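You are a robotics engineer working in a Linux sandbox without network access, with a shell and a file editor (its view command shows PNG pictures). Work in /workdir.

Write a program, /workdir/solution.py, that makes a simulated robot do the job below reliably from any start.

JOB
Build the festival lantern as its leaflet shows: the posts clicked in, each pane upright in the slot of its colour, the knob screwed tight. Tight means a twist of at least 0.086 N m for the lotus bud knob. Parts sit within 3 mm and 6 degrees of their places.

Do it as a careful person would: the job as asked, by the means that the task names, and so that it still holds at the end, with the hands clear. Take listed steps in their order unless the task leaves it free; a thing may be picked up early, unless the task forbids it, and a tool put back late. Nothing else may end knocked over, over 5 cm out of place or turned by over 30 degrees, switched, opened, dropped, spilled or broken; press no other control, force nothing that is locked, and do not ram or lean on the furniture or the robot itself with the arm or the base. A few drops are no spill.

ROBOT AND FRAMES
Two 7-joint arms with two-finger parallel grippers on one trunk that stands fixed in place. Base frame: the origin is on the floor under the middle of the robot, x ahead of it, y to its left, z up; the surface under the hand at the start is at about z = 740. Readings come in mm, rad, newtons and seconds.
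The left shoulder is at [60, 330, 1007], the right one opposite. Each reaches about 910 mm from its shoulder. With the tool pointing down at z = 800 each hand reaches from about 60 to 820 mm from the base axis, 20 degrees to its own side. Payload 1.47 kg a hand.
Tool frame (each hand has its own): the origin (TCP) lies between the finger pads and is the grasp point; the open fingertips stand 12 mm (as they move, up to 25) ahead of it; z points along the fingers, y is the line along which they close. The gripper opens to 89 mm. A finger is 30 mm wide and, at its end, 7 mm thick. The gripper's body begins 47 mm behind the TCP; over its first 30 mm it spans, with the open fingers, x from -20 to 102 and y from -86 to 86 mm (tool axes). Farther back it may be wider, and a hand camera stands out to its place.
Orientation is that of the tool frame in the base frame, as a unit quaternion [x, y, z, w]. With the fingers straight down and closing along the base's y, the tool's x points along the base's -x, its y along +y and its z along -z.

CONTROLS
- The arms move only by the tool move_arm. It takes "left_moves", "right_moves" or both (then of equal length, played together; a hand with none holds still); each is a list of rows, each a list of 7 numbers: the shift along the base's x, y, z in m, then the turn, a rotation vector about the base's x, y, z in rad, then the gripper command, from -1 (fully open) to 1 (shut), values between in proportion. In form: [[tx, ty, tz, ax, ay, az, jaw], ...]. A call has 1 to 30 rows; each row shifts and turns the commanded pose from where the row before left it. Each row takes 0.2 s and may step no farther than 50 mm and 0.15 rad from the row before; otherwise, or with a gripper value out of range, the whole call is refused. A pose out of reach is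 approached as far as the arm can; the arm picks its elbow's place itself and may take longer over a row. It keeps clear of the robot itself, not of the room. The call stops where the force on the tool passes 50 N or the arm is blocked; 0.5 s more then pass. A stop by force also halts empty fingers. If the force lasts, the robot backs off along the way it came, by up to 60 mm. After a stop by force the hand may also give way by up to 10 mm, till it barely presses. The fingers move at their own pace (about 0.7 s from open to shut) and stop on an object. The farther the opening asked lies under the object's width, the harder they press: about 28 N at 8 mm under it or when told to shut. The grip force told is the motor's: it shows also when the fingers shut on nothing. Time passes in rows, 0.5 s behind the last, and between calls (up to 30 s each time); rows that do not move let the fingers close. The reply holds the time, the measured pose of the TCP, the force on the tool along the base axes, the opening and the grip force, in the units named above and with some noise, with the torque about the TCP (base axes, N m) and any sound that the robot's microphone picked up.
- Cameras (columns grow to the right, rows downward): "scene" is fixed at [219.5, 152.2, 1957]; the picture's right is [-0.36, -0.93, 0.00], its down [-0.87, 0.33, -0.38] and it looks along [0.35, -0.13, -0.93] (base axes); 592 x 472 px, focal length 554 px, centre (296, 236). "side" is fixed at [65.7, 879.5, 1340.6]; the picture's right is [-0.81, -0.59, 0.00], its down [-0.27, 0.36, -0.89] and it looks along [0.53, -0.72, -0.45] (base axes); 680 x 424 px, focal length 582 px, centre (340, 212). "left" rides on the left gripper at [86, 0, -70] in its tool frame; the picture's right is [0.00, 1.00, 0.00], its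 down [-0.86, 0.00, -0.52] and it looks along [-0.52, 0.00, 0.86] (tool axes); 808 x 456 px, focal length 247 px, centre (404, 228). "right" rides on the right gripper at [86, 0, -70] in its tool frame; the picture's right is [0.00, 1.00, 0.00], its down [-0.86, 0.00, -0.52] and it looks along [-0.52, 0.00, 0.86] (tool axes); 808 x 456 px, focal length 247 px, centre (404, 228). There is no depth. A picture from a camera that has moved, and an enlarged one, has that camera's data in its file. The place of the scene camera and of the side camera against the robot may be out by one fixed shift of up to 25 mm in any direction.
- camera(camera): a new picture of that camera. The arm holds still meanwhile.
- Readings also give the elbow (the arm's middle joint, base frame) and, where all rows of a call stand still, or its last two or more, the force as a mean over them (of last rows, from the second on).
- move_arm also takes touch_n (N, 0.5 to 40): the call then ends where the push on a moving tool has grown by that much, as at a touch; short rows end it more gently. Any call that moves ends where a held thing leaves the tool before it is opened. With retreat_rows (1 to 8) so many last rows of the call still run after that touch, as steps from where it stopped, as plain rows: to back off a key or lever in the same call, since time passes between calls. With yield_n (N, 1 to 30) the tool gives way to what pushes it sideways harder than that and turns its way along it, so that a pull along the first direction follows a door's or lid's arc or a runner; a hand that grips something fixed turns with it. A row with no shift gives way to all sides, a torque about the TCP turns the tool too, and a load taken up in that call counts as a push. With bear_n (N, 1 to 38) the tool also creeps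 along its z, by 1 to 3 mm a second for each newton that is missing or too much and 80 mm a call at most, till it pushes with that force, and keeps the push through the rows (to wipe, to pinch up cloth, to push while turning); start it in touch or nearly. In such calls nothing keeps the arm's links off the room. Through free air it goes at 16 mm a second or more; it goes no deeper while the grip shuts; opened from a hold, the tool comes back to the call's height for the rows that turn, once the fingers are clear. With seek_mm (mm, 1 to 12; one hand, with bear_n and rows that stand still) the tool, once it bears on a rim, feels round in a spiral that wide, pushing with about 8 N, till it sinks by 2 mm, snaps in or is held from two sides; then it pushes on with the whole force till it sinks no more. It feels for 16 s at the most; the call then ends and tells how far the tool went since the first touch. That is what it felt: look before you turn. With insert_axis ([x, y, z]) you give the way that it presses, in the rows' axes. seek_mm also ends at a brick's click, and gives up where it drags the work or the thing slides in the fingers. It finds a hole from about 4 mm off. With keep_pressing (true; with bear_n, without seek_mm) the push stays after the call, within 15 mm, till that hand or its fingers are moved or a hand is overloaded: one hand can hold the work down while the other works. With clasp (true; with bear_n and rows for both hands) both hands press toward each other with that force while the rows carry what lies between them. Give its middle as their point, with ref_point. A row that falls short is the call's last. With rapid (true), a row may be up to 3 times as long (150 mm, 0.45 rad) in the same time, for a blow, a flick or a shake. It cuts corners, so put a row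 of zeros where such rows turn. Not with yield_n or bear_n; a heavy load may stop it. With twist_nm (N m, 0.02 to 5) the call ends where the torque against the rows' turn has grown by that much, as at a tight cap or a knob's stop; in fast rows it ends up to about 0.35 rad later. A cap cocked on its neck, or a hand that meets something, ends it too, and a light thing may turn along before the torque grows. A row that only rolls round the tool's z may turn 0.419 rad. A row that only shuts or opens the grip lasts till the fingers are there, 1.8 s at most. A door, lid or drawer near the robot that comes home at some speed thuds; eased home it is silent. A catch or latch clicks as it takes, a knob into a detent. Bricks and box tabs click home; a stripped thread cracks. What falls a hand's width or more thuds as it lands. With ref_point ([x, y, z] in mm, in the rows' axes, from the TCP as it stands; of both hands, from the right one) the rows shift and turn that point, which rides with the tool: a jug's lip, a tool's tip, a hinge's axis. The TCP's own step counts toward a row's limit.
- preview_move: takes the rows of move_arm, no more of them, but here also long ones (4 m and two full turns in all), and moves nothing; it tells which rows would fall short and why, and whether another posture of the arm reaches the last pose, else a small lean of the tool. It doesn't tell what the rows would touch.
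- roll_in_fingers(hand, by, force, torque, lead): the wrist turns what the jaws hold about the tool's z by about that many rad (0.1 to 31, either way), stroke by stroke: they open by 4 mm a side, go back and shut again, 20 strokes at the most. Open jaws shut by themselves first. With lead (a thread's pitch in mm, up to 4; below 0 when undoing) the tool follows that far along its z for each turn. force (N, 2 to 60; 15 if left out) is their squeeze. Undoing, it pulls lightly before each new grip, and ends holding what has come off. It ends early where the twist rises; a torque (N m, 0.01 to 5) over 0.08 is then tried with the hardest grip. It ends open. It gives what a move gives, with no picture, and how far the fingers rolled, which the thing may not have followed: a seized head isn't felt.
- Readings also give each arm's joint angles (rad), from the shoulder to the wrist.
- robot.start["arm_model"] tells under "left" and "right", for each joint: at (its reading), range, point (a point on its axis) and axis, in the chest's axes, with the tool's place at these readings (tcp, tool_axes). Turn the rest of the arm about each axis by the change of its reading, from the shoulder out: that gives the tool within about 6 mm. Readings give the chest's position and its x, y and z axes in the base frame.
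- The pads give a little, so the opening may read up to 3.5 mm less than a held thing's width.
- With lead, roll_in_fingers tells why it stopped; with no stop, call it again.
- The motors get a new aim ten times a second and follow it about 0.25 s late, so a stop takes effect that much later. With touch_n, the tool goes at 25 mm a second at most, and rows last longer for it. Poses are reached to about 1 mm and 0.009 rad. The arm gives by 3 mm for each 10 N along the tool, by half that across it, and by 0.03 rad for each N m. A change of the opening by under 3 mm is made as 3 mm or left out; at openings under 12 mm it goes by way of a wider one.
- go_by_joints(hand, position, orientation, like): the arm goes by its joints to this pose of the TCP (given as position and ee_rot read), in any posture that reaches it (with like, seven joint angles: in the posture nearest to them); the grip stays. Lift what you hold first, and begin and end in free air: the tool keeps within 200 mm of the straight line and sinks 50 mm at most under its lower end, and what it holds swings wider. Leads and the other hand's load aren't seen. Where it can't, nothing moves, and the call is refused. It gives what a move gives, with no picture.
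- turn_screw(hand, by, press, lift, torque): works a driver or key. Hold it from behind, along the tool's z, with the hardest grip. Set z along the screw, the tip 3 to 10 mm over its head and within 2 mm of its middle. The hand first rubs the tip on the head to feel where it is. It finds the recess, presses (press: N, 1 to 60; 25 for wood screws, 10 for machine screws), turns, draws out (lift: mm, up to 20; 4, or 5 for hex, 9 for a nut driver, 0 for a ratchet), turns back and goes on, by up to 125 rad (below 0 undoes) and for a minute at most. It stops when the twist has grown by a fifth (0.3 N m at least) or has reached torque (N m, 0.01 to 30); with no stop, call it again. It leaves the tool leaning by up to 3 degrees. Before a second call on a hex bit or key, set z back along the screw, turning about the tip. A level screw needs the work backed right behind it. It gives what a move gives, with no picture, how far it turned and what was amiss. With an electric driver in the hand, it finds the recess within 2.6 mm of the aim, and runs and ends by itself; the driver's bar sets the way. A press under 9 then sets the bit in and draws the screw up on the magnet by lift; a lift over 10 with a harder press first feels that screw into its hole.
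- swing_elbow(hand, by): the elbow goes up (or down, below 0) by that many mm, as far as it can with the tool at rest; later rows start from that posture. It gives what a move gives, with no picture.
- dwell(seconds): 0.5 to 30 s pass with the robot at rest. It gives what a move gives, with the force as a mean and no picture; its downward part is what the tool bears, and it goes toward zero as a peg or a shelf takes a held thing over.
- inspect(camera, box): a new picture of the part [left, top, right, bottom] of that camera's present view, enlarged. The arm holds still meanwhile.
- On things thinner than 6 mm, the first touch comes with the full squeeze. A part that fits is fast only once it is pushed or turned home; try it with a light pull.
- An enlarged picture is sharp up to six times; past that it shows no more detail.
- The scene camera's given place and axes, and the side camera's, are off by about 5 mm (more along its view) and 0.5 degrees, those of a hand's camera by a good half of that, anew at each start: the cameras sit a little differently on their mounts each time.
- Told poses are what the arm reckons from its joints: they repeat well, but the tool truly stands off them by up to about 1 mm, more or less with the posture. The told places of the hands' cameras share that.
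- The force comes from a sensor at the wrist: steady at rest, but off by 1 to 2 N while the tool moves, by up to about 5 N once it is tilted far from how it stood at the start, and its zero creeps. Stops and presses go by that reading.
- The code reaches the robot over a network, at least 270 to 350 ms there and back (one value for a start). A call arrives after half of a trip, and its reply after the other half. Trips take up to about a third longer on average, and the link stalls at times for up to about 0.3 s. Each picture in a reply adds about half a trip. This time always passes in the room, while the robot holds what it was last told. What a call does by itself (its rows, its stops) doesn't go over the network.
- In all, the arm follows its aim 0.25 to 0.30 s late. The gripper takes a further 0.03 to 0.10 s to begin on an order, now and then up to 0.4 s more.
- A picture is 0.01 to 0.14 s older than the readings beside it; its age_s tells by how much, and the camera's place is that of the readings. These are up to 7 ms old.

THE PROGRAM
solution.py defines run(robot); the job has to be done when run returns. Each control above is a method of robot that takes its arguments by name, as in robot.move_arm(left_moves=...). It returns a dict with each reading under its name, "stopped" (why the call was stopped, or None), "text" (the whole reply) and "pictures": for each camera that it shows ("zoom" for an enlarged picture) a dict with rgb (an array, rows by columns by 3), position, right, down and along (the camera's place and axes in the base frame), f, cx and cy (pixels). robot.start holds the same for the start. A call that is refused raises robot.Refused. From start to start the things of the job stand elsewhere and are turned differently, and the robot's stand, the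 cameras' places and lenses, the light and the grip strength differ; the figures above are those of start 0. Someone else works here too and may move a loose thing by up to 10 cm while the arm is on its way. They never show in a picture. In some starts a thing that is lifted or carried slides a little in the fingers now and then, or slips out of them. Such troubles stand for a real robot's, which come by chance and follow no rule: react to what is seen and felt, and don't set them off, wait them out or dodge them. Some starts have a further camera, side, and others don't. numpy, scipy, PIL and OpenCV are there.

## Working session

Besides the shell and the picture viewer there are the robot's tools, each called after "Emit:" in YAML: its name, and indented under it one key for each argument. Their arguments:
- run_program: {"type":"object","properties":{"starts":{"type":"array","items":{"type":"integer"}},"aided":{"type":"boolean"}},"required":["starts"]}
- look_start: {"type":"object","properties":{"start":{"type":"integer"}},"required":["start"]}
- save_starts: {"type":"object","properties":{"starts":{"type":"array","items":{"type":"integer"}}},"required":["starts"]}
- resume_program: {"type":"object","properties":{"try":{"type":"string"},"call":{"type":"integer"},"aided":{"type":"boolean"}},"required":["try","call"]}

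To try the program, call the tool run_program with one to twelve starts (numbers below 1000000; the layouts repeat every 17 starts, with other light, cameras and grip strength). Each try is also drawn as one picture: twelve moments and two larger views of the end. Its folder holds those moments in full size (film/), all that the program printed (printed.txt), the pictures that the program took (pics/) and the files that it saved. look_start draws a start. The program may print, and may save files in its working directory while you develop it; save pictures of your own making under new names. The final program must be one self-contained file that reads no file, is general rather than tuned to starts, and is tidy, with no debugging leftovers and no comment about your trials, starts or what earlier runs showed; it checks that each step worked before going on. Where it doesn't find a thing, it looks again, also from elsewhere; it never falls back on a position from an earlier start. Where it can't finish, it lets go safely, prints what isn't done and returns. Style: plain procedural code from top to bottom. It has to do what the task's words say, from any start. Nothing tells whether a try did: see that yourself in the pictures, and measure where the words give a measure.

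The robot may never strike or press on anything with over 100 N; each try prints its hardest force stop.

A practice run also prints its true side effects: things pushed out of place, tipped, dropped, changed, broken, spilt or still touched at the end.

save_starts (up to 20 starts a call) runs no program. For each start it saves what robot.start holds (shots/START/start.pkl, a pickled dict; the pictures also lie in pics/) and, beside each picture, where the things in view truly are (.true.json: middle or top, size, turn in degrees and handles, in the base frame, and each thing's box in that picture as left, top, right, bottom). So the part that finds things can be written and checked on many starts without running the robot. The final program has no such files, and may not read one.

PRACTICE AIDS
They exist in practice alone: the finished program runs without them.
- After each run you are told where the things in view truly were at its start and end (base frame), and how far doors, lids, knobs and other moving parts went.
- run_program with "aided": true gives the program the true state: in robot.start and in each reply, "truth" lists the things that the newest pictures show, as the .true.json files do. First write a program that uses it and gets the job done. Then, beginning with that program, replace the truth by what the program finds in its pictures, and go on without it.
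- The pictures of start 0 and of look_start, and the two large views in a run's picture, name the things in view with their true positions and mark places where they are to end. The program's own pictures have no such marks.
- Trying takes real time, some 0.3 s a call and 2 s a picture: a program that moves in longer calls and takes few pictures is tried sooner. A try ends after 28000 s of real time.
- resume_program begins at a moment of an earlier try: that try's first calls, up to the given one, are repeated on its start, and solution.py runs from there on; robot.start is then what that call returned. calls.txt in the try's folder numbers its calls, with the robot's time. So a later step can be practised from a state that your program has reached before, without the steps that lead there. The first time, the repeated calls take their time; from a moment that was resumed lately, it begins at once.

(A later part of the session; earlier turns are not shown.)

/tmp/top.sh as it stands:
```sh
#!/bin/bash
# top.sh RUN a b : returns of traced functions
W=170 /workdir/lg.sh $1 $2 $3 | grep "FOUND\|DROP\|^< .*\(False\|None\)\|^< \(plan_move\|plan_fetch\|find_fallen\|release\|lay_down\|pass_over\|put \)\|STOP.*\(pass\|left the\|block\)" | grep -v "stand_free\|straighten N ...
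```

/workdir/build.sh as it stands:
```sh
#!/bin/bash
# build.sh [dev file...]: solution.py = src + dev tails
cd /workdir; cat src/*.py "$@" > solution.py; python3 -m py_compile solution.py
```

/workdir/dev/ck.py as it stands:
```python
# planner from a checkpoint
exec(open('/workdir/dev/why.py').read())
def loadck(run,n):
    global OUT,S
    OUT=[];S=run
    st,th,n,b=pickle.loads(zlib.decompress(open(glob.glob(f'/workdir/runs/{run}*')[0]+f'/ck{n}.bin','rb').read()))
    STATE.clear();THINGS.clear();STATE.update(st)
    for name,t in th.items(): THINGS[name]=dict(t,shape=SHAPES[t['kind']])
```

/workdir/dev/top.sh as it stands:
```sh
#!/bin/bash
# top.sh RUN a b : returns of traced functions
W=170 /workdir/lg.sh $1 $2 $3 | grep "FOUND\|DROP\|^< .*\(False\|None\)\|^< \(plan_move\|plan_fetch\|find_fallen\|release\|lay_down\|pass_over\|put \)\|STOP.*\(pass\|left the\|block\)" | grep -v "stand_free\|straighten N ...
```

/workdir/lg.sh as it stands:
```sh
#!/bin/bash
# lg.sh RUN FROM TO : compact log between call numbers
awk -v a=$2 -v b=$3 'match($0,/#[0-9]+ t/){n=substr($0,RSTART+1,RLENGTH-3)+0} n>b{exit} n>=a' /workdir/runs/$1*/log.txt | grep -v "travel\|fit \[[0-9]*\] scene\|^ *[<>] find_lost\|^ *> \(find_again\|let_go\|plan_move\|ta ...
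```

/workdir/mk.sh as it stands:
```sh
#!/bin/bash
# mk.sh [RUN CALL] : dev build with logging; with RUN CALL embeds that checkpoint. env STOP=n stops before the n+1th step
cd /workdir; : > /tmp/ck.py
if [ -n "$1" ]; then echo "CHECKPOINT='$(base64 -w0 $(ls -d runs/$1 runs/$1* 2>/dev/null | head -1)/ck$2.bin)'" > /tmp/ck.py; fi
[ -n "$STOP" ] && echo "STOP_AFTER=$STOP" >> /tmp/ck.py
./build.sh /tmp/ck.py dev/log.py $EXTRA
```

View /workdir/runs/037_start51/film.png

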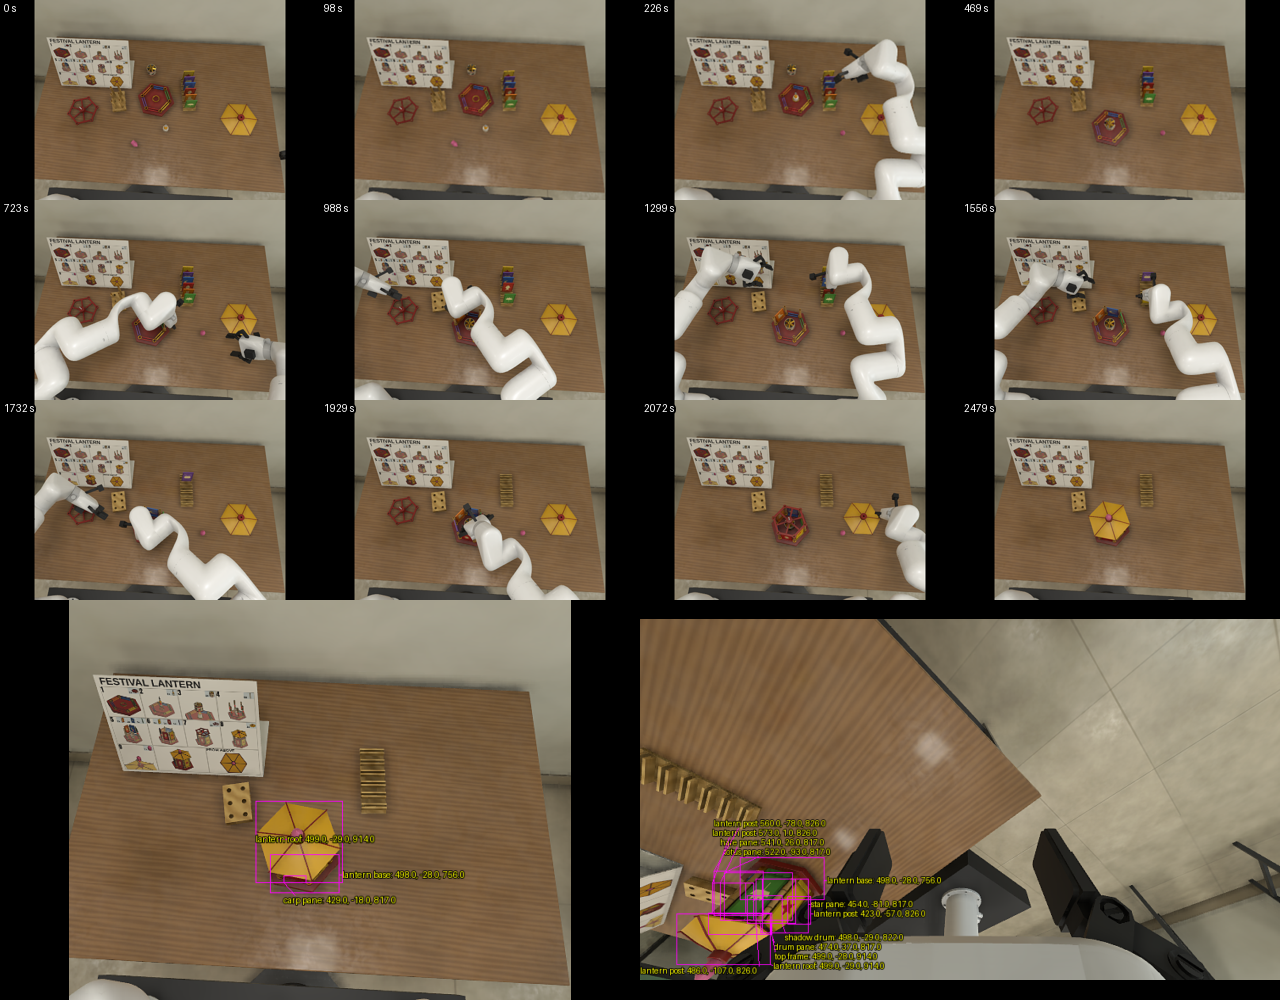

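```bash
cd /workdir && awk '{ $1=$2=$3=""; print}' runs/037_start51/calls.txt | sort | uniq -c; for s in 43 44 45 46 47 48 49 50 51 52 53 54; do echo -n "$s: roll $(grep -c roll_in runs/037_start$s/calls.txt) gbj $(grep -c go_by runs/037_start$s/calls.txt); "; done; ls runs/037_start51/film; ls runs/037_start51/pics | wc -l; cat runs/037_start51/pics/$(ls runs/037_start51/pics | grep json | sed -n 50p)
```

```text
     95    camera
      6    go_by_joints
    271    inspect
    861    move_arm
      4    roll_in_fingers
43: roll 4 gbj 8; 44: roll 4 gbj 5; 45: roll 4 gbj 8; 46: roll 4 gbj 7; 47: roll 4 gbj 4; 48: roll 4 gbj 7; 49: roll 4 gbj 5; 50: roll 4 gbj 5; 51: roll 4 gbj 6; 52: roll 4 gbj 5; 53: roll 4 gbj 6; 54: roll 4 gbj 9; 00_0s.png
01_98s.png
02_226s.png
03_469s.png
04_723s.png
05_988s.png
06_1299s.png
07_1556s.png
08_1732s.png
09_1929s.png
10_2072s.png
11_2479s.png
740
{"position": [555.3, 66.4, 1088.3], "right": [0.3585, -0.9335, -0.0009], "down": [-0.8, -0.3078, 0.5151], "along": [-0.4812, -0.1839, -0.8572], "f": 247.2, "cx": 404.0, "cy": 228.0, "age_s": 0.025}
```

```bash
cd /workdir; rm -rf runs/037_start4[3-9]/pics; ./mk.sh; md5sum solution.py
```

```text
48c3fdff0ce854002271f683bb521278  solution.py
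```

Emit:
run_program:
  starts: [51,55,56,57,58,59,60,61,62]

```text
start 51: the program ran to its end; ended at 2034 s after 966 calls; force stops 0; side effects: none; picture: runs/038_start51/film.png
truly, at the start (base frame, mm): lantern base middle [665.0, -49.0, 756.0], turned -99.0 degrees; lantern lamp middle [495.0, -113.0, 790.0], turned -7.0 degrees; shadow drum middle [849.0, -13.0, 768.0], turned -159.0 degrees; carp pane middle [695.0, -237.0, 805.0], turned -85.0 degrees; star pane middle [800.0, -228.0, 805.0], turned -85.0 degrees; lotus pane middle [626.0, -243.0, 805.0], turned -85.0 degrees; moon pane middle [730.0, -234.0, 805.0], turned -85.0 degrees; hare pane middle [661.0, -240.0, 805.0], turned -85.0 degrees; drum pane middle [765.0, -231.0, 805.0], turned -85.0 degrees; top frame middle [579.0, 365.0, 772.0], turned 167.0 degrees; lantern roof middle [574.0, -524.0, 762.0], turned 31.0 degrees; lantern post middle [598.0, 175.0, 813.0], turned -79.0 degrees; lantern post middle [638.0, 183.0, 813.0], turned -79.0 degrees; lantern post middle [677.0, 191.0, 813.0], turned -79.0 degrees; lantern post middle [606.0, 136.0, 813.0], turned -79.0 degrees; lantern post middle [646.0, 144.0, 813.0], turned -79.0 degrees
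truly, at the end (base frame, mm): lantern base middle [500.0, -28.0, 756.0], turned -100.0 degrees; lantern lamp middle [501.0, -29.0, 808.0], turned -12.0 degrees; shadow drum middle [501.0, -29.0, 822.0], turned 172.0 degrees; carp pane middle [433.0, -15.0, 817.0], turned -100.0 degrees; star pane middle [456.0, -82.0, 817.0], turned 140.0 degrees; lotus pane middle [524.0, -94.0, 817.0], turned -160.0 degrees; moon pane middle [568.0, -40.0, 817.0], turned -100.0 degrees; hare pane middle [546.0, 24.0, 817.0], turned 139.0 degrees; drum pane middle [477.0, 37.0, 817.0], turned -160.0 degrees; top frame middle [500.0, -28.0, 914.0], turned 140.0 degrees; lantern roof middle [501.0, -29.0, 914.0], turned 80.0 degrees; lantern post middle [576.0, -2.0, 826.0], turned -168.0 degrees; lantern post middle [515.0, 50.0, 826.0], turned -69.0 degrees; lantern post middle [561.0, -80.0, 826.0], turned -94.0 degrees; lantern post middle [486.0, -107.0, 826.0], turned -104.0 degrees; lantern post middle [425.0, -55.0, 826.0], turned -103.0 degrees
 post 1 ok #149-240 276s; leans [0.0, 0.0, 0.0, 0.0, 0.0, 0.0]
leans [0.0, 0.0, 0.0, 0.0, 0.0, 0.0]
leans [0.0, 0.0, 0.0, 0.0, 0.0, 0.0]
The lantern is built.
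cpu 330s calls 966 time 2033

start 55: the program ran to its end; ended at 1945 s after 963 calls; force stops 0; side effects: none; picture: runs/038_start55/film.png
truly, at the start (base frame, mm): lantern base middle [632.0, -16.0, 756.0], turned -87.0 degrees; lantern lamp middle [487.0, -39.0, 790.0], turned -176.0 degrees; shadow drum middle [476.0, -163.0, 768.0], turned 68.0 degrees; carp pane middle [687.0, -217.0, 805.0], turned -86.0 degrees; star pane middle [792.0, -210.0, 805.0], turned -86.0 degrees; lotus pane middle [617.0, -222.0, 805.0], turned -86.0 degrees; moon pane middle [722.0, -215.0, 805.0], turned -86.0 degrees; hare pane middle [652.0, -219.0, 805.0], turned -86.0 degrees; drum pane middle [757.0, -212.0, 805.0], turned -86.0 degrees; top frame middle [642.0, 423.0, 772.0], turned -164.0 degrees; lantern roof middle [811.0, -426.0, 762.0], turned 138.0 degrees; lantern post middle [571.0, 202.0, 813.0], turned -75.0 degrees; lantern post middle [610.0, 212.0, 813.0], turned -75.0 degrees; lantern post middle [648.0, 222.0, 813.0], turned -75.0 degrees; lantern post middle [581.0, 163.0, 813.0], turned -75.0 degrees; lantern post middle [620.0, 173.0, 813.0], turned -75.0 degrees
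truly, at the end (base frame, mm): lantern base middle [508.0, -14.0, 756.0], turned -89.0 degrees; lantern lamp middle [508.0, -14.0, 808.0], turned 174.0 degrees; shadow drum middle [508.0, -15.0, 822.0], turned 54.0 degrees; carp pane middle [438.0, -15.0, 817.0], turned -90.0 degrees; star pane middle [474.0, -75.0, 817.0], turned 151.0 degrees; lotus pane middle [543.0, -74.0, 817.0], turned -150.0 degrees; moon pane middle [577.0, -12.0, 817.0], turned -89.0 degrees; hare pane middle [542.0, 47.0, 817.0], turned 150.0 degrees; drum pane middle [472.0, 46.0, 817.0], turned -150.0 degrees; top frame middle [508.0, -14.0, 914.0], turned 152.0 degrees; lantern roof middle [508.0, -15.0, 914.0], turned 151.0 degrees; lantern post middle [578.0, -53.0, 826.0], turned -90.0 degrees; lantern post middle [576.0, 27.0, 826.0], turned -75.0 degrees; lantern post middle [506.0, 66.0, 826.0], turned -74.0 degrees; lantern post middle [509.0, -94.0, 826.0], turned -100.0 degrees; lantern post middle [439.0, -55.0, 826.0], turned -110.0 degrees
leans [0.0, 0.0, 0.0, 0.0, 0.0, 0.0]
leans [0.0, 0.0, 0.0, 0.0, 0.0, 0.0]
leans [0.0, 0.0, 0.0, 0.0, 0.0, 0.0]
The lantern is built.
cpu 214s calls 963 time 1945

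start 56: the program ran to its end; ended at 2039 s after 1058 calls; force stops 0; side effects: none; picture: runs/038_start56/film.png
truly, at the start (base frame, mm): lantern base middle [663.0, -66.0, 756.0], turned -92.0 degrees; lantern lamp middle [509.0, 8.0, 790.0], turned 125.0 degrees; shadow drum middle [435.0, -9.0, 768.0], turned -173.0 degrees; carp pane middle [672.0, -240.0, 805.0], turned -90.0 degrees; star pane middle [777.0, -240.0, 805.0], turned -90.0 degrees; lotus pane middle [603.0, -240.0, 805.0], turned -90.0 degrees; moon pane middle [708.0, -240.0, 805.0], turned -90.0 degrees; hare pane middle [638.0, -240.0, 805.0], turned -90.0 degrees; drum pane middle [743.0, -240.0, 805.0], turned -90.0 degrees; top frame middle [586.0, 295.0, 772.0], turned 8.0 degrees; lantern roof middle [707.0, -480.0, 762.0], turned -57.0 degrees; lantern post middle [618.0, 136.0, 813.0], turned -99.0 degrees; lantern post middle [658.0, 129.0, 813.0], turned -99.0 degrees; lantern post middle [697.0, 123.0, 813.0], turned -99.0 degrees; lantern post middle [612.0, 96.0, 813.0], turned -99.0 degrees; lantern post middle [651.0, 90.0, 813.0], turned -99.0 degrees
truly, at the end (base frame, mm): lantern base middle [487.0, -48.0, 756.0], turned -94.0 degrees; lantern lamp middle [488.0, -48.0, 808.0], turned 87.0 degrees; shadow drum middle [487.0, -48.0, 822.0], turned 145.0 degrees; carp pane middle [418.0, -43.0, 817.0], turned -94.0 degrees; star pane middle [449.0, -105.0, 817.0], turned 145.0 degrees; lotus pane middle [518.0, -110.0, 817.0], turned -155.0 degrees; moon pane middle [557.0, -53.0, 817.0], turned -94.0 degrees; hare pane middle [526.0, 10.0, 817.0], turned 145.0 degrees; drum pane middle [459.0, 15.0, 817.0], turned -155.0 degrees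; top frame middle [487.0, -48.0, 914.0], turned -34.0 degrees; lantern roof middle [487.0, -49.0, 914.0], turned -35.0 degrees; lantern post middle [553.0, -93.0, 826.0], turned -96.0 degrees; lantern post middle [560.0, -13.0, 826.0], turned -80.0 degrees; lantern post middle [494.0, 32.0, 826.0], turned -65.0 degrees; lantern post middle [481.0, -127.0, 826.0], turned -129.0 degrees; lantern post middle [415.0, -82.0, 826.0], turned -129.0 degrees
set_panes_upright {} ok #685-877 307s; leans [0.0, 0.0, 0.0, 0.0, 0.0, 0.0]
leans [0.0, 0.0, 0.0, 0.0, 0.0, 0.0]
leans [0.0, 0.0, 0.0, 0.0, 0.0, 0.0]
The lantern is built.
cpu 205s calls 1058 time 2039

start 57: the program ran to its end; ended at 1893 s after 916 calls; force stops 0; side effects: none; picture: runs/038_start57/film.png
truly, at the start (base frame, mm): lantern base middle [589.0, 57.0, 756.0], turned -78.0 degrees; lantern lamp middle [566.0, 325.0, 790.0], turned 18.0 degrees; shadow drum middle [776.0, -38.0, 768.0], turned 29.0 degrees; carp pane middle [600.0, -161.0, 805.0], turned -75.0 degrees; star pane middle [702.0, -134.0, 805.0], turned -75.0 degrees; lotus pane middle [532.0, -178.0, 805.0], turned -75.0 degrees; moon pane middle [634.0, -152.0, 805.0], turned -75.0 degrees; hare pane middle [566.0, -169.0, 805.0], turned -75.0 degrees; drum pane middle [668.0, -143.0, 805.0], turned -75.0 degrees; top frame middle [606.0, 500.0, 772.0], turned 131.0 degrees; lantern roof middle [717.0, -413.0, 762.0], turned -78.0 degrees; lantern post middle [636.0, 274.0, 813.0], turned -72.0 degrees; lantern post middle [674.0, 287.0, 813.0], turned -72.0 degrees; lantern post middle [712.0, 299.0, 813.0], turned -72.0 degrees; lantern post middle [649.0, 236.0, 813.0], turned -72.0 degrees; lantern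 post middle [687.0, 249.0, 813.0], turned -72.0 degrees
truly, at the end (base frame, mm): lantern base middle [497.0, 25.0, 756.0], turned -80.0 degrees; lantern lamp middle [498.0, 25.0, 808.0], turned -12.0 degrees; shadow drum middle [498.0, 24.0, 822.0], turned 4.0 degrees; carp pane middle [429.0, 12.0, 817.0], turned -80.0 degrees; star pane middle [473.0, -40.0, 817.0], turned 159.0 degrees; lotus pane middle [542.0, -28.0, 817.0], turned -140.0 degrees; moon pane middle [565.0, 37.0, 817.0], turned -80.0 degrees; hare pane middle [520.0, 90.0, 817.0], turned 159.0 degrees; drum pane middle [452.0, 77.0, 817.0], turned -141.0 degrees; top frame middle [498.0, 25.0, 914.0], turned 100.0 degrees; lantern roof middle [499.0, 24.0, 914.0], turned -20.0 degrees; lantern post middle [572.0, -3.0, 826.0], turned -88.0 degrees; lantern post middle [558.0, 76.0, 826.0], turned -81.0 degrees; lantern post middle [483.0, 104.0, 826.0], turned -65.0 degrees; lantern post middle [511.0, -54.0, 826.0], turned -102.0 degrees; lantern post middle [436.0, -26.0, 826.0], turned -102.0 degrees
 lamp ok #52-200 246s; leans [0.0, 0.0, 0.0, 0.0, 0.0, 0.0]
leans [0.0, 0.0, 0.0, 0.0, 0.0, 0.0]
leans [0.0, 0.0, 0.0, 0.0, 0.0, 0.0]
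The lantern is built.
cpu 194s calls 916 time 1893

start 58: the program ran to its end; ended at 1852 s after 916 calls; force stops 0; side effects: none; picture: runs/038_start58/film.png
truly, at the start (base frame, mm): lantern base middle [611.0, 42.0, 756.0], turned -78.0 degrees; lantern lamp middle [805.0, 9.0, 790.0], turned -93.0 degrees; shadow drum middle [922.0, -167.0, 768.0], turned -81.0 degrees; carp pane middle [642.0, -181.0, 805.0], turned -78.0 degrees; star pane middle [745.0, -160.0, 805.0], turned -78.0 degrees; lotus pane middle [574.0, -195.0, 805.0], turned -78.0 degrees; moon pane middle [677.0, -174.0, 805.0], turned -78.0 degrees; hare pane middle [608.0, -188.0, 805.0], turned -78.0 degrees; drum pane middle [711.0, -167.0, 805.0], turned -78.0 degrees; top frame middle [716.0, 426.0, 772.0], turned 89.0 degrees; lantern roof middle [676.0, -402.0, 762.0], turned 16.0 degrees; lantern post middle [674.0, 246.0, 813.0], turned -86.0 degrees; lantern post middle [714.0, 249.0, 813.0], turned -86.0 degrees; lantern post middle [754.0, 252.0, 813.0], turned -86.0 degrees; lantern post middle [677.0, 206.0, 813.0], turned -86.0 degrees; lantern post middle [717.0, 209.0, 813.0], turned -86.0 degrees
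truly, at the end (base frame, mm): lantern base middle [516.0, 5.0, 756.0], turned -80.0 degrees; lantern lamp middle [517.0, 5.0, 808.0], turned -113.0 degrees; shadow drum middle [517.0, 4.0, 822.0], turned -83.0 degrees; carp pane middle [448.0, -7.0, 817.0], turned -81.0 degrees; star pane middle [493.0, -61.0, 817.0], turned 159.0 degrees; lotus pane middle [561.0, -49.0, 817.0], turned -141.0 degrees; moon pane middle [584.0, 17.0, 817.0], turned -80.0 degrees; hare pane middle [540.0, 70.0, 817.0], turned 159.0 degrees; drum pane middle [472.0, 58.0, 817.0], turned -141.0 degrees; top frame middle [516.0, 4.0, 914.0], turned 40.0 degrees; lantern roof middle [515.0, 3.0, 914.0], turned 41.0 degrees; lantern post middle [591.0, -23.0, 826.0], turned -91.0 degrees; lantern post middle [578.0, 56.0, 826.0], turned -80.0 degrees; lantern post middle [502.0, 83.0, 826.0], turned -61.0 degrees; lantern post middle [530.0, -74.0, 826.0], turned -114.0 degrees; lantern post middle [455.0, -47.0, 826.0], turned -114.0 degrees
leans [0.0, 0.0, 0.0, 0.0, 0.0, 0.0]
leans [0.0, 0.0, 0.0, 0.0, 0.0, 0.0]
leans [0.0, 0.0, 0.0, 0.0, 0.0, 0.0]
The lantern is built.
cpu 190s calls 916 time 1852

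start 59: the program ran to its end; ended at 2075 s after 1087 calls; force stops 0; side effects: none; picture: runs/038_start59/film.png
truly, at the start (base frame, mm): lantern base middle [520.0, -6.0, 756.0], turned 91.0 degrees; lantern lamp middle [564.0, 185.0, 790.0], turned 84.0 degrees; shadow drum middle [835.0, -47.0, 768.0], turned -59.0 degrees; carp pane middle [633.0, -184.0, 805.0], turned -86.0 degrees; star pane middle [738.0, -177.0, 805.0], turned -86.0 degrees; lotus pane middle [563.0, -188.0, 805.0], turned -86.0 degrees; moon pane middle [668.0, -182.0, 805.0], turned -86.0 degrees; hare pane middle [598.0, -186.0, 805.0], turned -86.0 degrees; drum pane middle [703.0, -179.0, 805.0], turned -86.0 degrees; top frame middle [712.0, 349.0, 772.0], turned -86.0 degrees; lantern roof middle [754.0, -395.0, 762.0], turned 27.0 degrees; lantern post middle [704.0, 194.0, 813.0], turned -115.0 degrees; lantern post middle [740.0, 177.0, 813.0], turned -115.0 degrees; lantern post middle [776.0, 159.0, 813.0], turned -115.0 degrees; lantern post middle [687.0, 158.0, 813.0], turned -115.0 degrees; lantern post middle [723.0, 141.0, 813.0], turned -115.0 degrees
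truly, at the end (base frame, mm): lantern base middle [519.0, -6.0, 756.0], turned 90.0 degrees; lantern lamp middle [519.0, -6.0, 808.0], turned 72.0 degrees; shadow drum middle [520.0, -6.0, 822.0], turned -44.0 degrees; carp pane middle [588.0, -6.0, 817.0], turned -89.0 degrees; star pane middle [554.0, 53.0, 817.0], turned 151.0 degrees; lotus pane middle [485.0, 54.0, 817.0], turned -149.0 degrees; moon pane middle [449.0, -7.0, 817.0], turned -90.0 degrees; hare pane middle [485.0, -67.0, 817.0], turned 150.0 degrees; drum pane middle [554.0, -66.0, 817.0], turned -150.0 degrees; top frame middle [519.0, -6.0, 914.0], turned -149.0 degrees; lantern roof middle [519.0, -6.0, 914.0], turned 92.0 degrees; lantern post middle [519.0, -86.0, 826.0], turned -137.0 degrees; lantern post middle [450.0, -47.0, 826.0], turned -150.0 degrees; lantern post middle [450.0, 33.0, 826.0], turned -138.0 degrees; lantern post middle [588.0, -46.0, 826.0], turned -178.0 degrees; lantern post middle [588.0, 34.0, 826.0], turned 180.0 degrees
 post 4 ok #326-420 143s; leans [0.0, 0.0, 0.0, 0.0, 0.0, 0.0]
leans [0.0, 0.0, 0.0, 0.0, 0.0, 0.0]
leans [0.0, 0.0, 0.0, 0.0, 0.0, 0.0]
The lantern is built.
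cpu 223s calls 1087 time 2074

start 60: the program ran to its end; ended at 1839 s after 938 calls; force stops 0; side effects: none; picture: runs/038_start60/film.png
truly, at the start (base frame, mm): lantern base middle [604.0, -55.0, 756.0], turned -8.0 degrees; lantern lamp middle [844.0, 42.0, 790.0], turned -91.0 degrees; shadow drum middle [770.0, 174.0, 768.0], turned -73.0 degrees; carp pane middle [651.0, -272.0, 805.0], turned -74.0 degrees; star pane middle [752.0, -243.0, 805.0], turned -74.0 degrees; lotus pane middle [583.0, -292.0, 805.0], turned -74.0 degrees; moon pane middle [684.0, -263.0, 805.0], turned -74.0 degrees; hare pane middle [617.0, -282.0, 805.0], turned -74.0 degrees; drum pane middle [718.0, -253.0, 805.0], turned -74.0 degrees; top frame middle [611.0, 343.0, 772.0], turned -132.0 degrees; lantern roof middle [756.0, -492.0, 762.0], turned -1.0 degrees; lantern post middle [607.0, 157.0, 813.0], turned -88.0 degrees; lantern post middle [647.0, 159.0, 813.0], turned -88.0 degrees; lantern post middle [687.0, 160.0, 813.0], turned -88.0 degrees; lantern post middle [609.0, 117.0, 813.0], turned -88.0 degrees; lantern post middle [649.0, 119.0, 813.0], turned -88.0 degrees
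truly, at the end (base frame, mm): lantern base middle [500.0, -25.0, 756.0], turned -11.0 degrees; lantern lamp middle [501.0, -26.0, 808.0], turned -111.0 degrees; shadow drum middle [500.0, -26.0, 822.0], turned -95.0 degrees; carp pane middle [486.0, -93.0, 817.0], turned -12.0 degrees; star pane middle [552.0, -71.0, 817.0], turned 49.0 degrees; lotus pane middle [566.0, -3.0, 817.0], turned 108.0 degrees; moon pane middle [513.0, 42.0, 817.0], turned -11.0 degrees; hare pane middle [448.0, 20.0, 817.0], turned 48.0 degrees; drum pane middle [434.0, -48.0, 817.0], turned 108.0 degrees; top frame middle [500.0, -25.0, 914.0], turned 169.0 degrees; lantern roof middle [501.0, -24.0, 914.0], turned 50.0 degrees; lantern post middle [578.0, -41.0, 826.0], turned -97.0 degrees; lantern post middle [553.0, 35.0, 826.0], turned -83.0 degrees; lantern post middle [475.0, 51.0, 826.0], turned -75.0 degrees; lantern post middle [526.0, -101.0, 826.0], turned -101.0 degrees; lantern post middle [447.0, -85.0, 826.0], turned -116.0 degrees
leans [0.0, 0.0, 0.0, 0.0, 0.0, 0.0]
leans [0.0, 0.0, 0.0, 0.0, 0.0, 0.0]
leans [0.0, 0.0, 0.0, 0.0, 0.0, 0.0]
The lantern is built.
cpu 180s calls 938 time 1839

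start 61: the program ran to its end; ended at 1748 s after 887 calls; force stops 0; side effects: none; picture: runs/038_start61/film.png
truly, at the start (base frame, mm): lantern base middle [665.0, -5.0, 756.0], turned 177.0 degrees; lantern lamp middle [866.0, -84.0, 790.0], turned -45.0 degrees; shadow drum middle [836.0, 60.0, 768.0], turned 105.0 degrees; carp pane middle [636.0, -167.0, 805.0], turned -96.0 degrees; star pane middle [740.0, -178.0, 805.0], turned -96.0 degrees; lotus pane middle [567.0, -159.0, 805.0], turned -96.0 degrees; moon pane middle [671.0, -170.0, 805.0], turned -96.0 degrees; hare pane middle [601.0, -163.0, 805.0], turned -96.0 degrees; drum pane middle [706.0, -174.0, 805.0], turned -96.0 degrees; top frame middle [672.0, 392.0, 772.0], turned 22.0 degrees; lantern roof middle [585.0, -373.0, 762.0], turned -47.0 degrees; lantern post middle [550.0, 204.0, 813.0], turned -95.0 degrees; lantern post middle [590.0, 200.0, 813.0], turned -95.0 degrees; lantern post middle [629.0, 197.0, 813.0], turned -95.0 degrees; lantern post middle [546.0, 164.0, 813.0], turned -95.0 degrees; lantern post middle [586.0, 161.0, 813.0], turned -95.0 degrees
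truly, at the end (base frame, mm): lantern base middle [472.0, 1.0, 756.0], turned 178.0 degrees; lantern lamp middle [472.0, 1.0, 808.0], turned -4.0 degrees; shadow drum middle [472.0, 2.0, 822.0], turned 115.0 degrees; carp pane middle [474.0, 71.0, 817.0], turned 178.0 degrees; star pane middle [413.0, 38.0, 817.0], turned -122.0 degrees; lotus pane middle [410.0, -31.0, 817.0], turned -61.0 degrees; moon pane middle [470.0, -68.0, 817.0], turned 178.0 degrees; hare pane middle [530.0, -36.0, 817.0], turned -122.0 degrees; top frame middle [472.0, 1.0, 914.0], turned -1.0 degrees; lantern roof middle [472.0, 2.0, 914.0], turned 0.0 degrees; lantern post middle [509.0, -70.0, 826.0], turned -99.0 degrees; lantern post middle [429.0, -67.0, 826.0], turned -96.0 degrees; lantern post middle [552.0, -2.0, 826.0], turned -107.0 degrees; lantern post middle [434.0, 72.0, 826.0], turned -109.0 degrees; lotus bud knob middle [472.0, 1.0, 956.0], turned 107.0 degrees
leans [0.0, 0.0, 0.0, 0.0, 0.0, 0.0]
leans [0.0, 0.0, 0.0, 0.0, 0.0, 0.0]
leans [0.0, 0.0, 0.0, 0.0, 0.0, 0.0]
The lantern is built.
cpu 189s calls 887 time 1748

start 62: the program ran to its end; ended at 1867 s after 926 calls; force stops 0; side effects: none; picture: runs/038_start62/film.png
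truly, at the start (base frame, mm): lantern base middle [662.0, -20.0, 756.0], turned -8.0 degrees; lantern lamp middle [911.0, -120.0, 790.0], turned 43.0 degrees; shadow drum middle [856.0, 19.0, 768.0], turned 179.0 degrees; carp pane middle [670.0, -231.0, 805.0], turned -92.0 degrees; star pane middle [775.0, -233.0, 805.0], turned -92.0 degrees; lotus pane middle [600.0, -229.0, 805.0], turned -92.0 degrees; moon pane middle [705.0, -231.0, 805.0], turned -92.0 degrees; hare pane middle [635.0, -230.0, 805.0], turned -92.0 degrees; drum pane middle [740.0, -232.0, 805.0], turned -92.0 degrees; top frame middle [587.0, 479.0, 772.0], turned 135.0 degrees; lantern roof middle [863.0, -407.0, 762.0], turned 165.0 degrees; lantern post middle [657.0, 244.0, 813.0], turned -98.0 degrees; lantern post middle [696.0, 239.0, 813.0], turned -98.0 degrees; lantern post middle [736.0, 233.0, 813.0], turned -98.0 degrees; lantern post middle [652.0, 204.0, 813.0], turned -98.0 degrees; lantern post middle [691.0, 199.0, 813.0], turned -98.0 degrees
truly, at the end (base frame, mm): lantern base middle [525.0, -4.0, 756.0], turned -12.0 degrees; lantern lamp middle [525.0, -4.0, 808.0], turned 31.0 degrees; shadow drum middle [525.0, -4.0, 822.0], turned 131.0 degrees; carp pane middle [510.0, -71.0, 817.0], turned 168.0 degrees; star pane middle [577.0, -50.0, 817.0], turned -132.0 degrees; lotus pane middle [590.0, 18.0, 817.0], turned -72.0 degrees; moon pane middle [539.0, 64.0, 817.0], turned 168.0 degrees; hare pane middle [473.0, 43.0, 817.0], turned -133.0 degrees; drum pane middle [459.0, -25.0, 817.0], turned -72.0 degrees; top frame middle [524.0, -3.0, 914.0], turned 108.0 degrees; lantern roof middle [524.0, -3.0, 914.0], turned -131.0 degrees; lantern post middle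 [603.0, -20.0, 826.0], turned -77.0 degrees; lantern post middle [578.0, 56.0, 826.0], turned -77.0 degrees; lantern post middle [500.0, 73.0, 826.0], turned -167.0 degrees; lantern post middle [549.0, -80.0, 826.0], turned -132.0 degrees; lantern post middle [471.0, -63.0, 826.0], turned -123.0 degrees
leans [0.0, 0.0, 0.0, 0.0, 0.0, 0.0]
leans [0.0, 0.0, 0.0, 0.0, 0.0, 0.0]
leans [0.0, 0.0, 0.0, 0.0, 0.0, 0.0]
The lantern is built.
cpu 181s calls 926 time 1867
```

```bash
cd /workdir && ls && cat build.sh && md5sum solution.py data/solution_v14.py && wc -l src/*.py
```

```text
__pycache__
build.sh
data
dev
lg.sh
mk.sh
mont.py
pics
runs
shots
show.py
solution.py
src
start0
tr.py
v
#!/bin/bash
# build.sh [dev file...]: solution.py = src + dev tails
cd /workdir; cat src/*.py "$@" > solution.py; python3 -m py_compile solution.py
48c3fdff0ce854002271f683bb521278  solution.py
eedb9f4093a22852d87d6228b14f77bc  data/solution_v14.py
   114 src/10_head.py
   240 src/20_shapes.py
   155 src/30_arm.py
   415 src/40_vision.py
   172 src/50_find.py
   268 src/55_survey.py
   356 src/57_fallen.py
   254 src/60_move.py
   414 src/70_plan.py
   555 src/80_handle.py
   215 src/90_job.py
  3158 total
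```

```bash
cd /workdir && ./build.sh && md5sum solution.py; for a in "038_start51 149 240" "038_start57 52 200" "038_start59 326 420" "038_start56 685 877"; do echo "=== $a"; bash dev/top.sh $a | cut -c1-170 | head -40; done
```

```text
eedb9f4093a22852d87d6228b14f77bc  solution.py
=== 038_start51 149 240
grasp False;take False;find False ;plan_move [None left grip45/12 5 5];look_at False ;grasp False;take False;find False ;2 find_fallen True;plan_move [@base left grip0/12

=== 038_start57 52 200
5 enter False ;insert False ;join False;5 enter False ;insert False ;join False;look_at_joint False ;join False ;put False;put True ;release True ;put_back None ;plan_mov

=== 038_start59 326 420
5 enter False ;insert False ;join False;look_at_joint False;join False;put True;release True;plan_move [@block left grip45/12 0 0] ;

=== 038_start56 685 877
8 release True ;plan_move [@base left grip0/32 0 5] ;
```

```bash
cd /workdir && cat dev/top.sh lg.sh; ./lg.sh 038_start57 52 200 | cut -c1-200 | head -70
```

```text
#!/bin/bash
# top.sh RUN a b : returns of traced functions
W=170 /workdir/lg.sh $1 $2 $3 | grep "FOUND\|DROP\|^< .*\(False\|None\)\|^< \(plan_move\|plan_fetch\|find_fallen\|release\|lay_down\|pass_over\|put \)\|STOP.*\(pass\|left the\|block\)" | grep -v "stand_free\|straighten None" | sed 's/ T \[[^]]*\]//; s/\.[0-9]*//g; s/^< //; s/ ([0-9]*s)//' | cut -c1-${C:-110} | uniq -c | sed 's/^ *1 //; s/^ *//' | tr '\n' ';'; echo; echo
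#!/bin/bash
# lg.sh RUN FROM TO : compact log between call numbers
awk -v a=$2 -v b=$3 'match($0,/#[0-9]+ t/){n=substr($0,RSTART+1,RLENGTH-3)+0} n>b{exit} n>=a' /workdir/runs/$1*/log.txt | grep -v "travel\|fit \[[0-9]*\] scene\|^ *[<>] find_lost\|^ *> \(find_again\|let_go\|plan_move\|take\|look_at\)\|^ *< \(find_again\|let_go\) True" | sed 's/stopped in row \([0-9]*\)[^:]*: \(.\{30\}\).*/STOP\1 \2/; s/{.touch_n.: \([0-9]*\)}/T\1/; s/^ *//; s/  */ /g; s/\[ /[/g' | cut -c1-${W:-125}
#54 t151 l30 [633.6 443.5 995.7] F [0.2 0. 0.5] T [0 50 10] w 44.8 0.1 
#55 t155 l16 [420.7 700.5 1041.7] F [0.2 -0.1 0. ] T [30 30 0] w 44.8 0.1 
#56 t156 l1 [420.6 700.2 1039.5] F [0.1 0.1 0.2] T [10 0 -10] w 44.8 0.0 
#57 t162 l22 [527.5 319.3 833.8] F [0.2 0.4 0.9] T [-50 90 -20] w 44.8 0.1 
#58 t163 l1 [527.7 317.3 833. ] F [0.2 0. 0.8] T [-10 80 0] w 44.8 0.0 
fit [58] left lamp [564.1 324.8 740.4] yaw -0.0 z [-0.1 -0. ] moved [0.1 0.1 0.4] 0.1deg ev 1.00 0.51 93
< look_at True 
#60 t165 l1 [527.6 318.9 828.9] F [0. 0.3 0.9] T [-40 70 -10] w 44.8 0.0 
#61 t166 l1 [528.7 317.5 829.3] F [-0.2 0.3 0.9] T [-40 30 -20] w 44.8 0.0 
#62 t169 l2 T5 [562.6 324.8 778.8] F [0.1 0.3 1.1] T [-40 90 -20] w 44.8 0.1 
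#63 t171 l1 [562.4 324.9 779. ] F [0.2 0.4 1. ] T [-50 90 -20] w 29.5 27.8 
< grasp True 
> pick_up lamp
#64 t172 l1 T6 [562.1 325. 790.5] F [0. 0.3 0.3] T [-40 40 -40] w 29.5 27.7 
< pick_up True 
< take True 
> put lamp @base 5.04
#65 t178 l18 [586.6 58.9 824.6] F [-0.1 0.3 0.2] T [0 20 -10] w 29.5 27.5 
#66 t179 l1 [586.3 58. 823.4] F [0. 0.3 0.2] T [-20 20 -10] w 29.5 27.7 
> watch right lamp @base
#67 t184 r18 [670.3 -251.7 931.1] F [0.5 -0.1 0.5] T [-20 50 20] w 88.8 0.0 
< watch True 
> join lamp @base 4.84 [right]
fit [59, 60, 61] left lamp [587.7 56.9 784.5] yaw -40.1 z [-0.3 0.4] moved [-0.4 -0.6 0.2] 0.5deg ev 0.78 0.65 594
fit [59, 60, 61] left base [586.8 57.2 740.2] yaw 42.0 z [0.1 0.1] moved [-0.7 0.1 0.2] 0.1deg ev 0.78 0.69 1117
fit [62, 63, 64] left lamp [591.5 56.7 786.9] yaw -40.7 z [0.4 -0.3] moved [0.6 0.9 -0.7] 0.7deg ev 0.78 0.59 515
fit [62, 63, 64] left base [586.7 57. 740.1] yaw 42.1 z [0.1 0.2] moved [-0.1 -0.2 -0. ] 0.1deg ev 0.79 0.67 1099
fit [65, 66, 67] left lamp [591.5 56.9 787. ] yaw -40.6 z [0.7 -0.2] moved [-0. 0.1 0.2] 0.3deg ev 0.81 0.59 504
fit [65, 66, 67] left base [586.8 57. 740.1] yaw 42.1 z [0.1 0.1] moved [-0.7 -0. 0.1] 0.1deg ev 0.80 0.67 1097
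fit [68, 69, 70] left lamp [591.3 57. 787.1] yaw -40.6 z [1. -0.4] moved [0.3 -0. 0.2] 0.7deg ev 0.82 0.59 496
fit [68, 69, 70] left base [586.7 57. 740.1] yaw 42.1 z [0.1 0.1] moved [-0. -0. 0.] 0.1deg ev 0.81 0.67 1100
> find base view:left [586.8 57.1 757.9] 150
fit [71] left base [586.7 57.1 740. ] yaw 42.0 z [-0. 0.] moved [-0.5 0.1 0. ] 0.5deg ev 0.91 0.69 400
< find True 
< look_at_joint True (5s)
> insert lamp @base 4.84
#73 t192 l1 [581.8 58.9 823.3] F [0.1 0.3 0.4] T [10 50 -30] w 29.5 27.4 
#74 t194 l1 T5 [581.5 58.5 809.4] F [0.2 0.1 0.1] T [10 30 -20] w 29.5 27.4 
fit [72, 73] left lamp [587. 56.7 773. ] yaw -40.5 z [-0.1 0.2] moved [0.3 -0.2 0. ] 0.5deg ev 0.65 0.52 287
fit [72, 73] left base [586.8 57. 740.1] yaw 42.0 z [0. 0.] moved [-0. -0.1 0.1] 0.0deg ev 0.92 0.69 752
< look_at_joint True 
> enter lamp @base 4.84 [0. 0. 0.] [0.1 0.3 0.4]
#77 t196 l1 [581.7 58.5 807. ] F [0.1 0.3 0.4] T [10 50 -20] w 29.5 27.1 
#78 t197 l1 [581.4 58.5 804.6] F [0. 0. 0.6] T [40 60 0] w 29.5 27.7 
#79 t198 l1 [580.6 58.5 804.8] F [0. 0.1 0.4] T [20 30 -10] w 29.5 27.4 
#80 t199 l1 [581.8 58.6 804.7] F [0.2 0. 0.2] T [40 50 0] w 29.5 27.3 
#81 t200 l1 [581.4 58.4 804.1] F [0.2 0. 1.9] T [-20 80 -20] w 29.5 27.8 
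#82 t202 l1 [580.9 58.6 804.1] F [0.2 0.2 3.6] T [10 80 -10] w 29.5 27.5 
< enter False 
#83 t203 l1 [580.6 59.1 806.7] F [0.1 0.1 0.1] T [10 30 -10] w 29.5 26.9 
> enter lamp @base 4.84 [0.7 0.7 -0. ] [0.1 0.3 0.4]
#84 t204 l1 [582.1 58.8 805.2] F [-0.1 0. 0.3] T [20 10 10] w 29.5 27.4 
#85 t205 l1 [582.2 60. 805. ] F [0. 0.2 0.1] T [-10 20 -10] w 29.5 27.5 
#86 t206 l1 [582.1 59.9 805. ] F [0. 0.1 0.1] T [10 10 0] w 29.5 27.3 
#87 t207 l1 [582.2 59.3 804.2] F [0.1 0.1 0.6] T [40 70 0] w 29.5 27.6 
#88 t208 l1 [582.5 59.3 804.2] F [-0.1 0.4 3. ] T [20 60 0] w 29.5 27.4 
< enter False 
#89 t210 l1 [581.9 59.4 806.7] F [0.1 -0.1 0.4] T [50 50 10] w 29.5 27.4 
> enter lamp @base 4.84 [-1. -0.1 0. ] [0.1 0.3 0.4]
#90 t211 l1 [581.2 58.5 804.8] F [0. 0.2 0.4] T [20 40 -10] w 29.5 27.7 
#91 t212 l1 [581.1 58.5 804.7] F [-0.2 0.1 0.4] T [40 20 0] w 29.5 27.7 
#92 t213 l1 [580. 58.6 804.5] F [0.1 0.4 0.4] T [0 50 -40] w 29.5 27.8 
#93 t214 l1 [580.2 58.4 804.1] F [0.1 0.1 1.3] T [20 50 -10] w 29.5 27.4 
#94 t215 l1 [579.9 59. 804.2] F [0. -0.1 3.2] T [-30 130 -30] w 29.5 27.4 
< enter False 
#95 t216 l1 [579.9 58.9 806.5] F [-0.1 -0.1 0.7] T [50 40 10] w 29.5 27.2 
> enter lamp @base 4.84 [0.9 -0.5 0. ] [0.1 0.3 0.4]
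#96 t217 l1 [582.2 58.5 805. ] F [-0.1 0.2 0.6] T [30 50 -10] w 29.5 27.8 
#97 t218 l1 [582.5 58.6 804.2] F [0. 0.4 2.6] T [60 70 10] w 29.5 27.5 
#98 t220 l1 [582.5 58.5 804.2] F [0.8 0.4 3.4] T [90 90 10] w 29.5 27.5 
```

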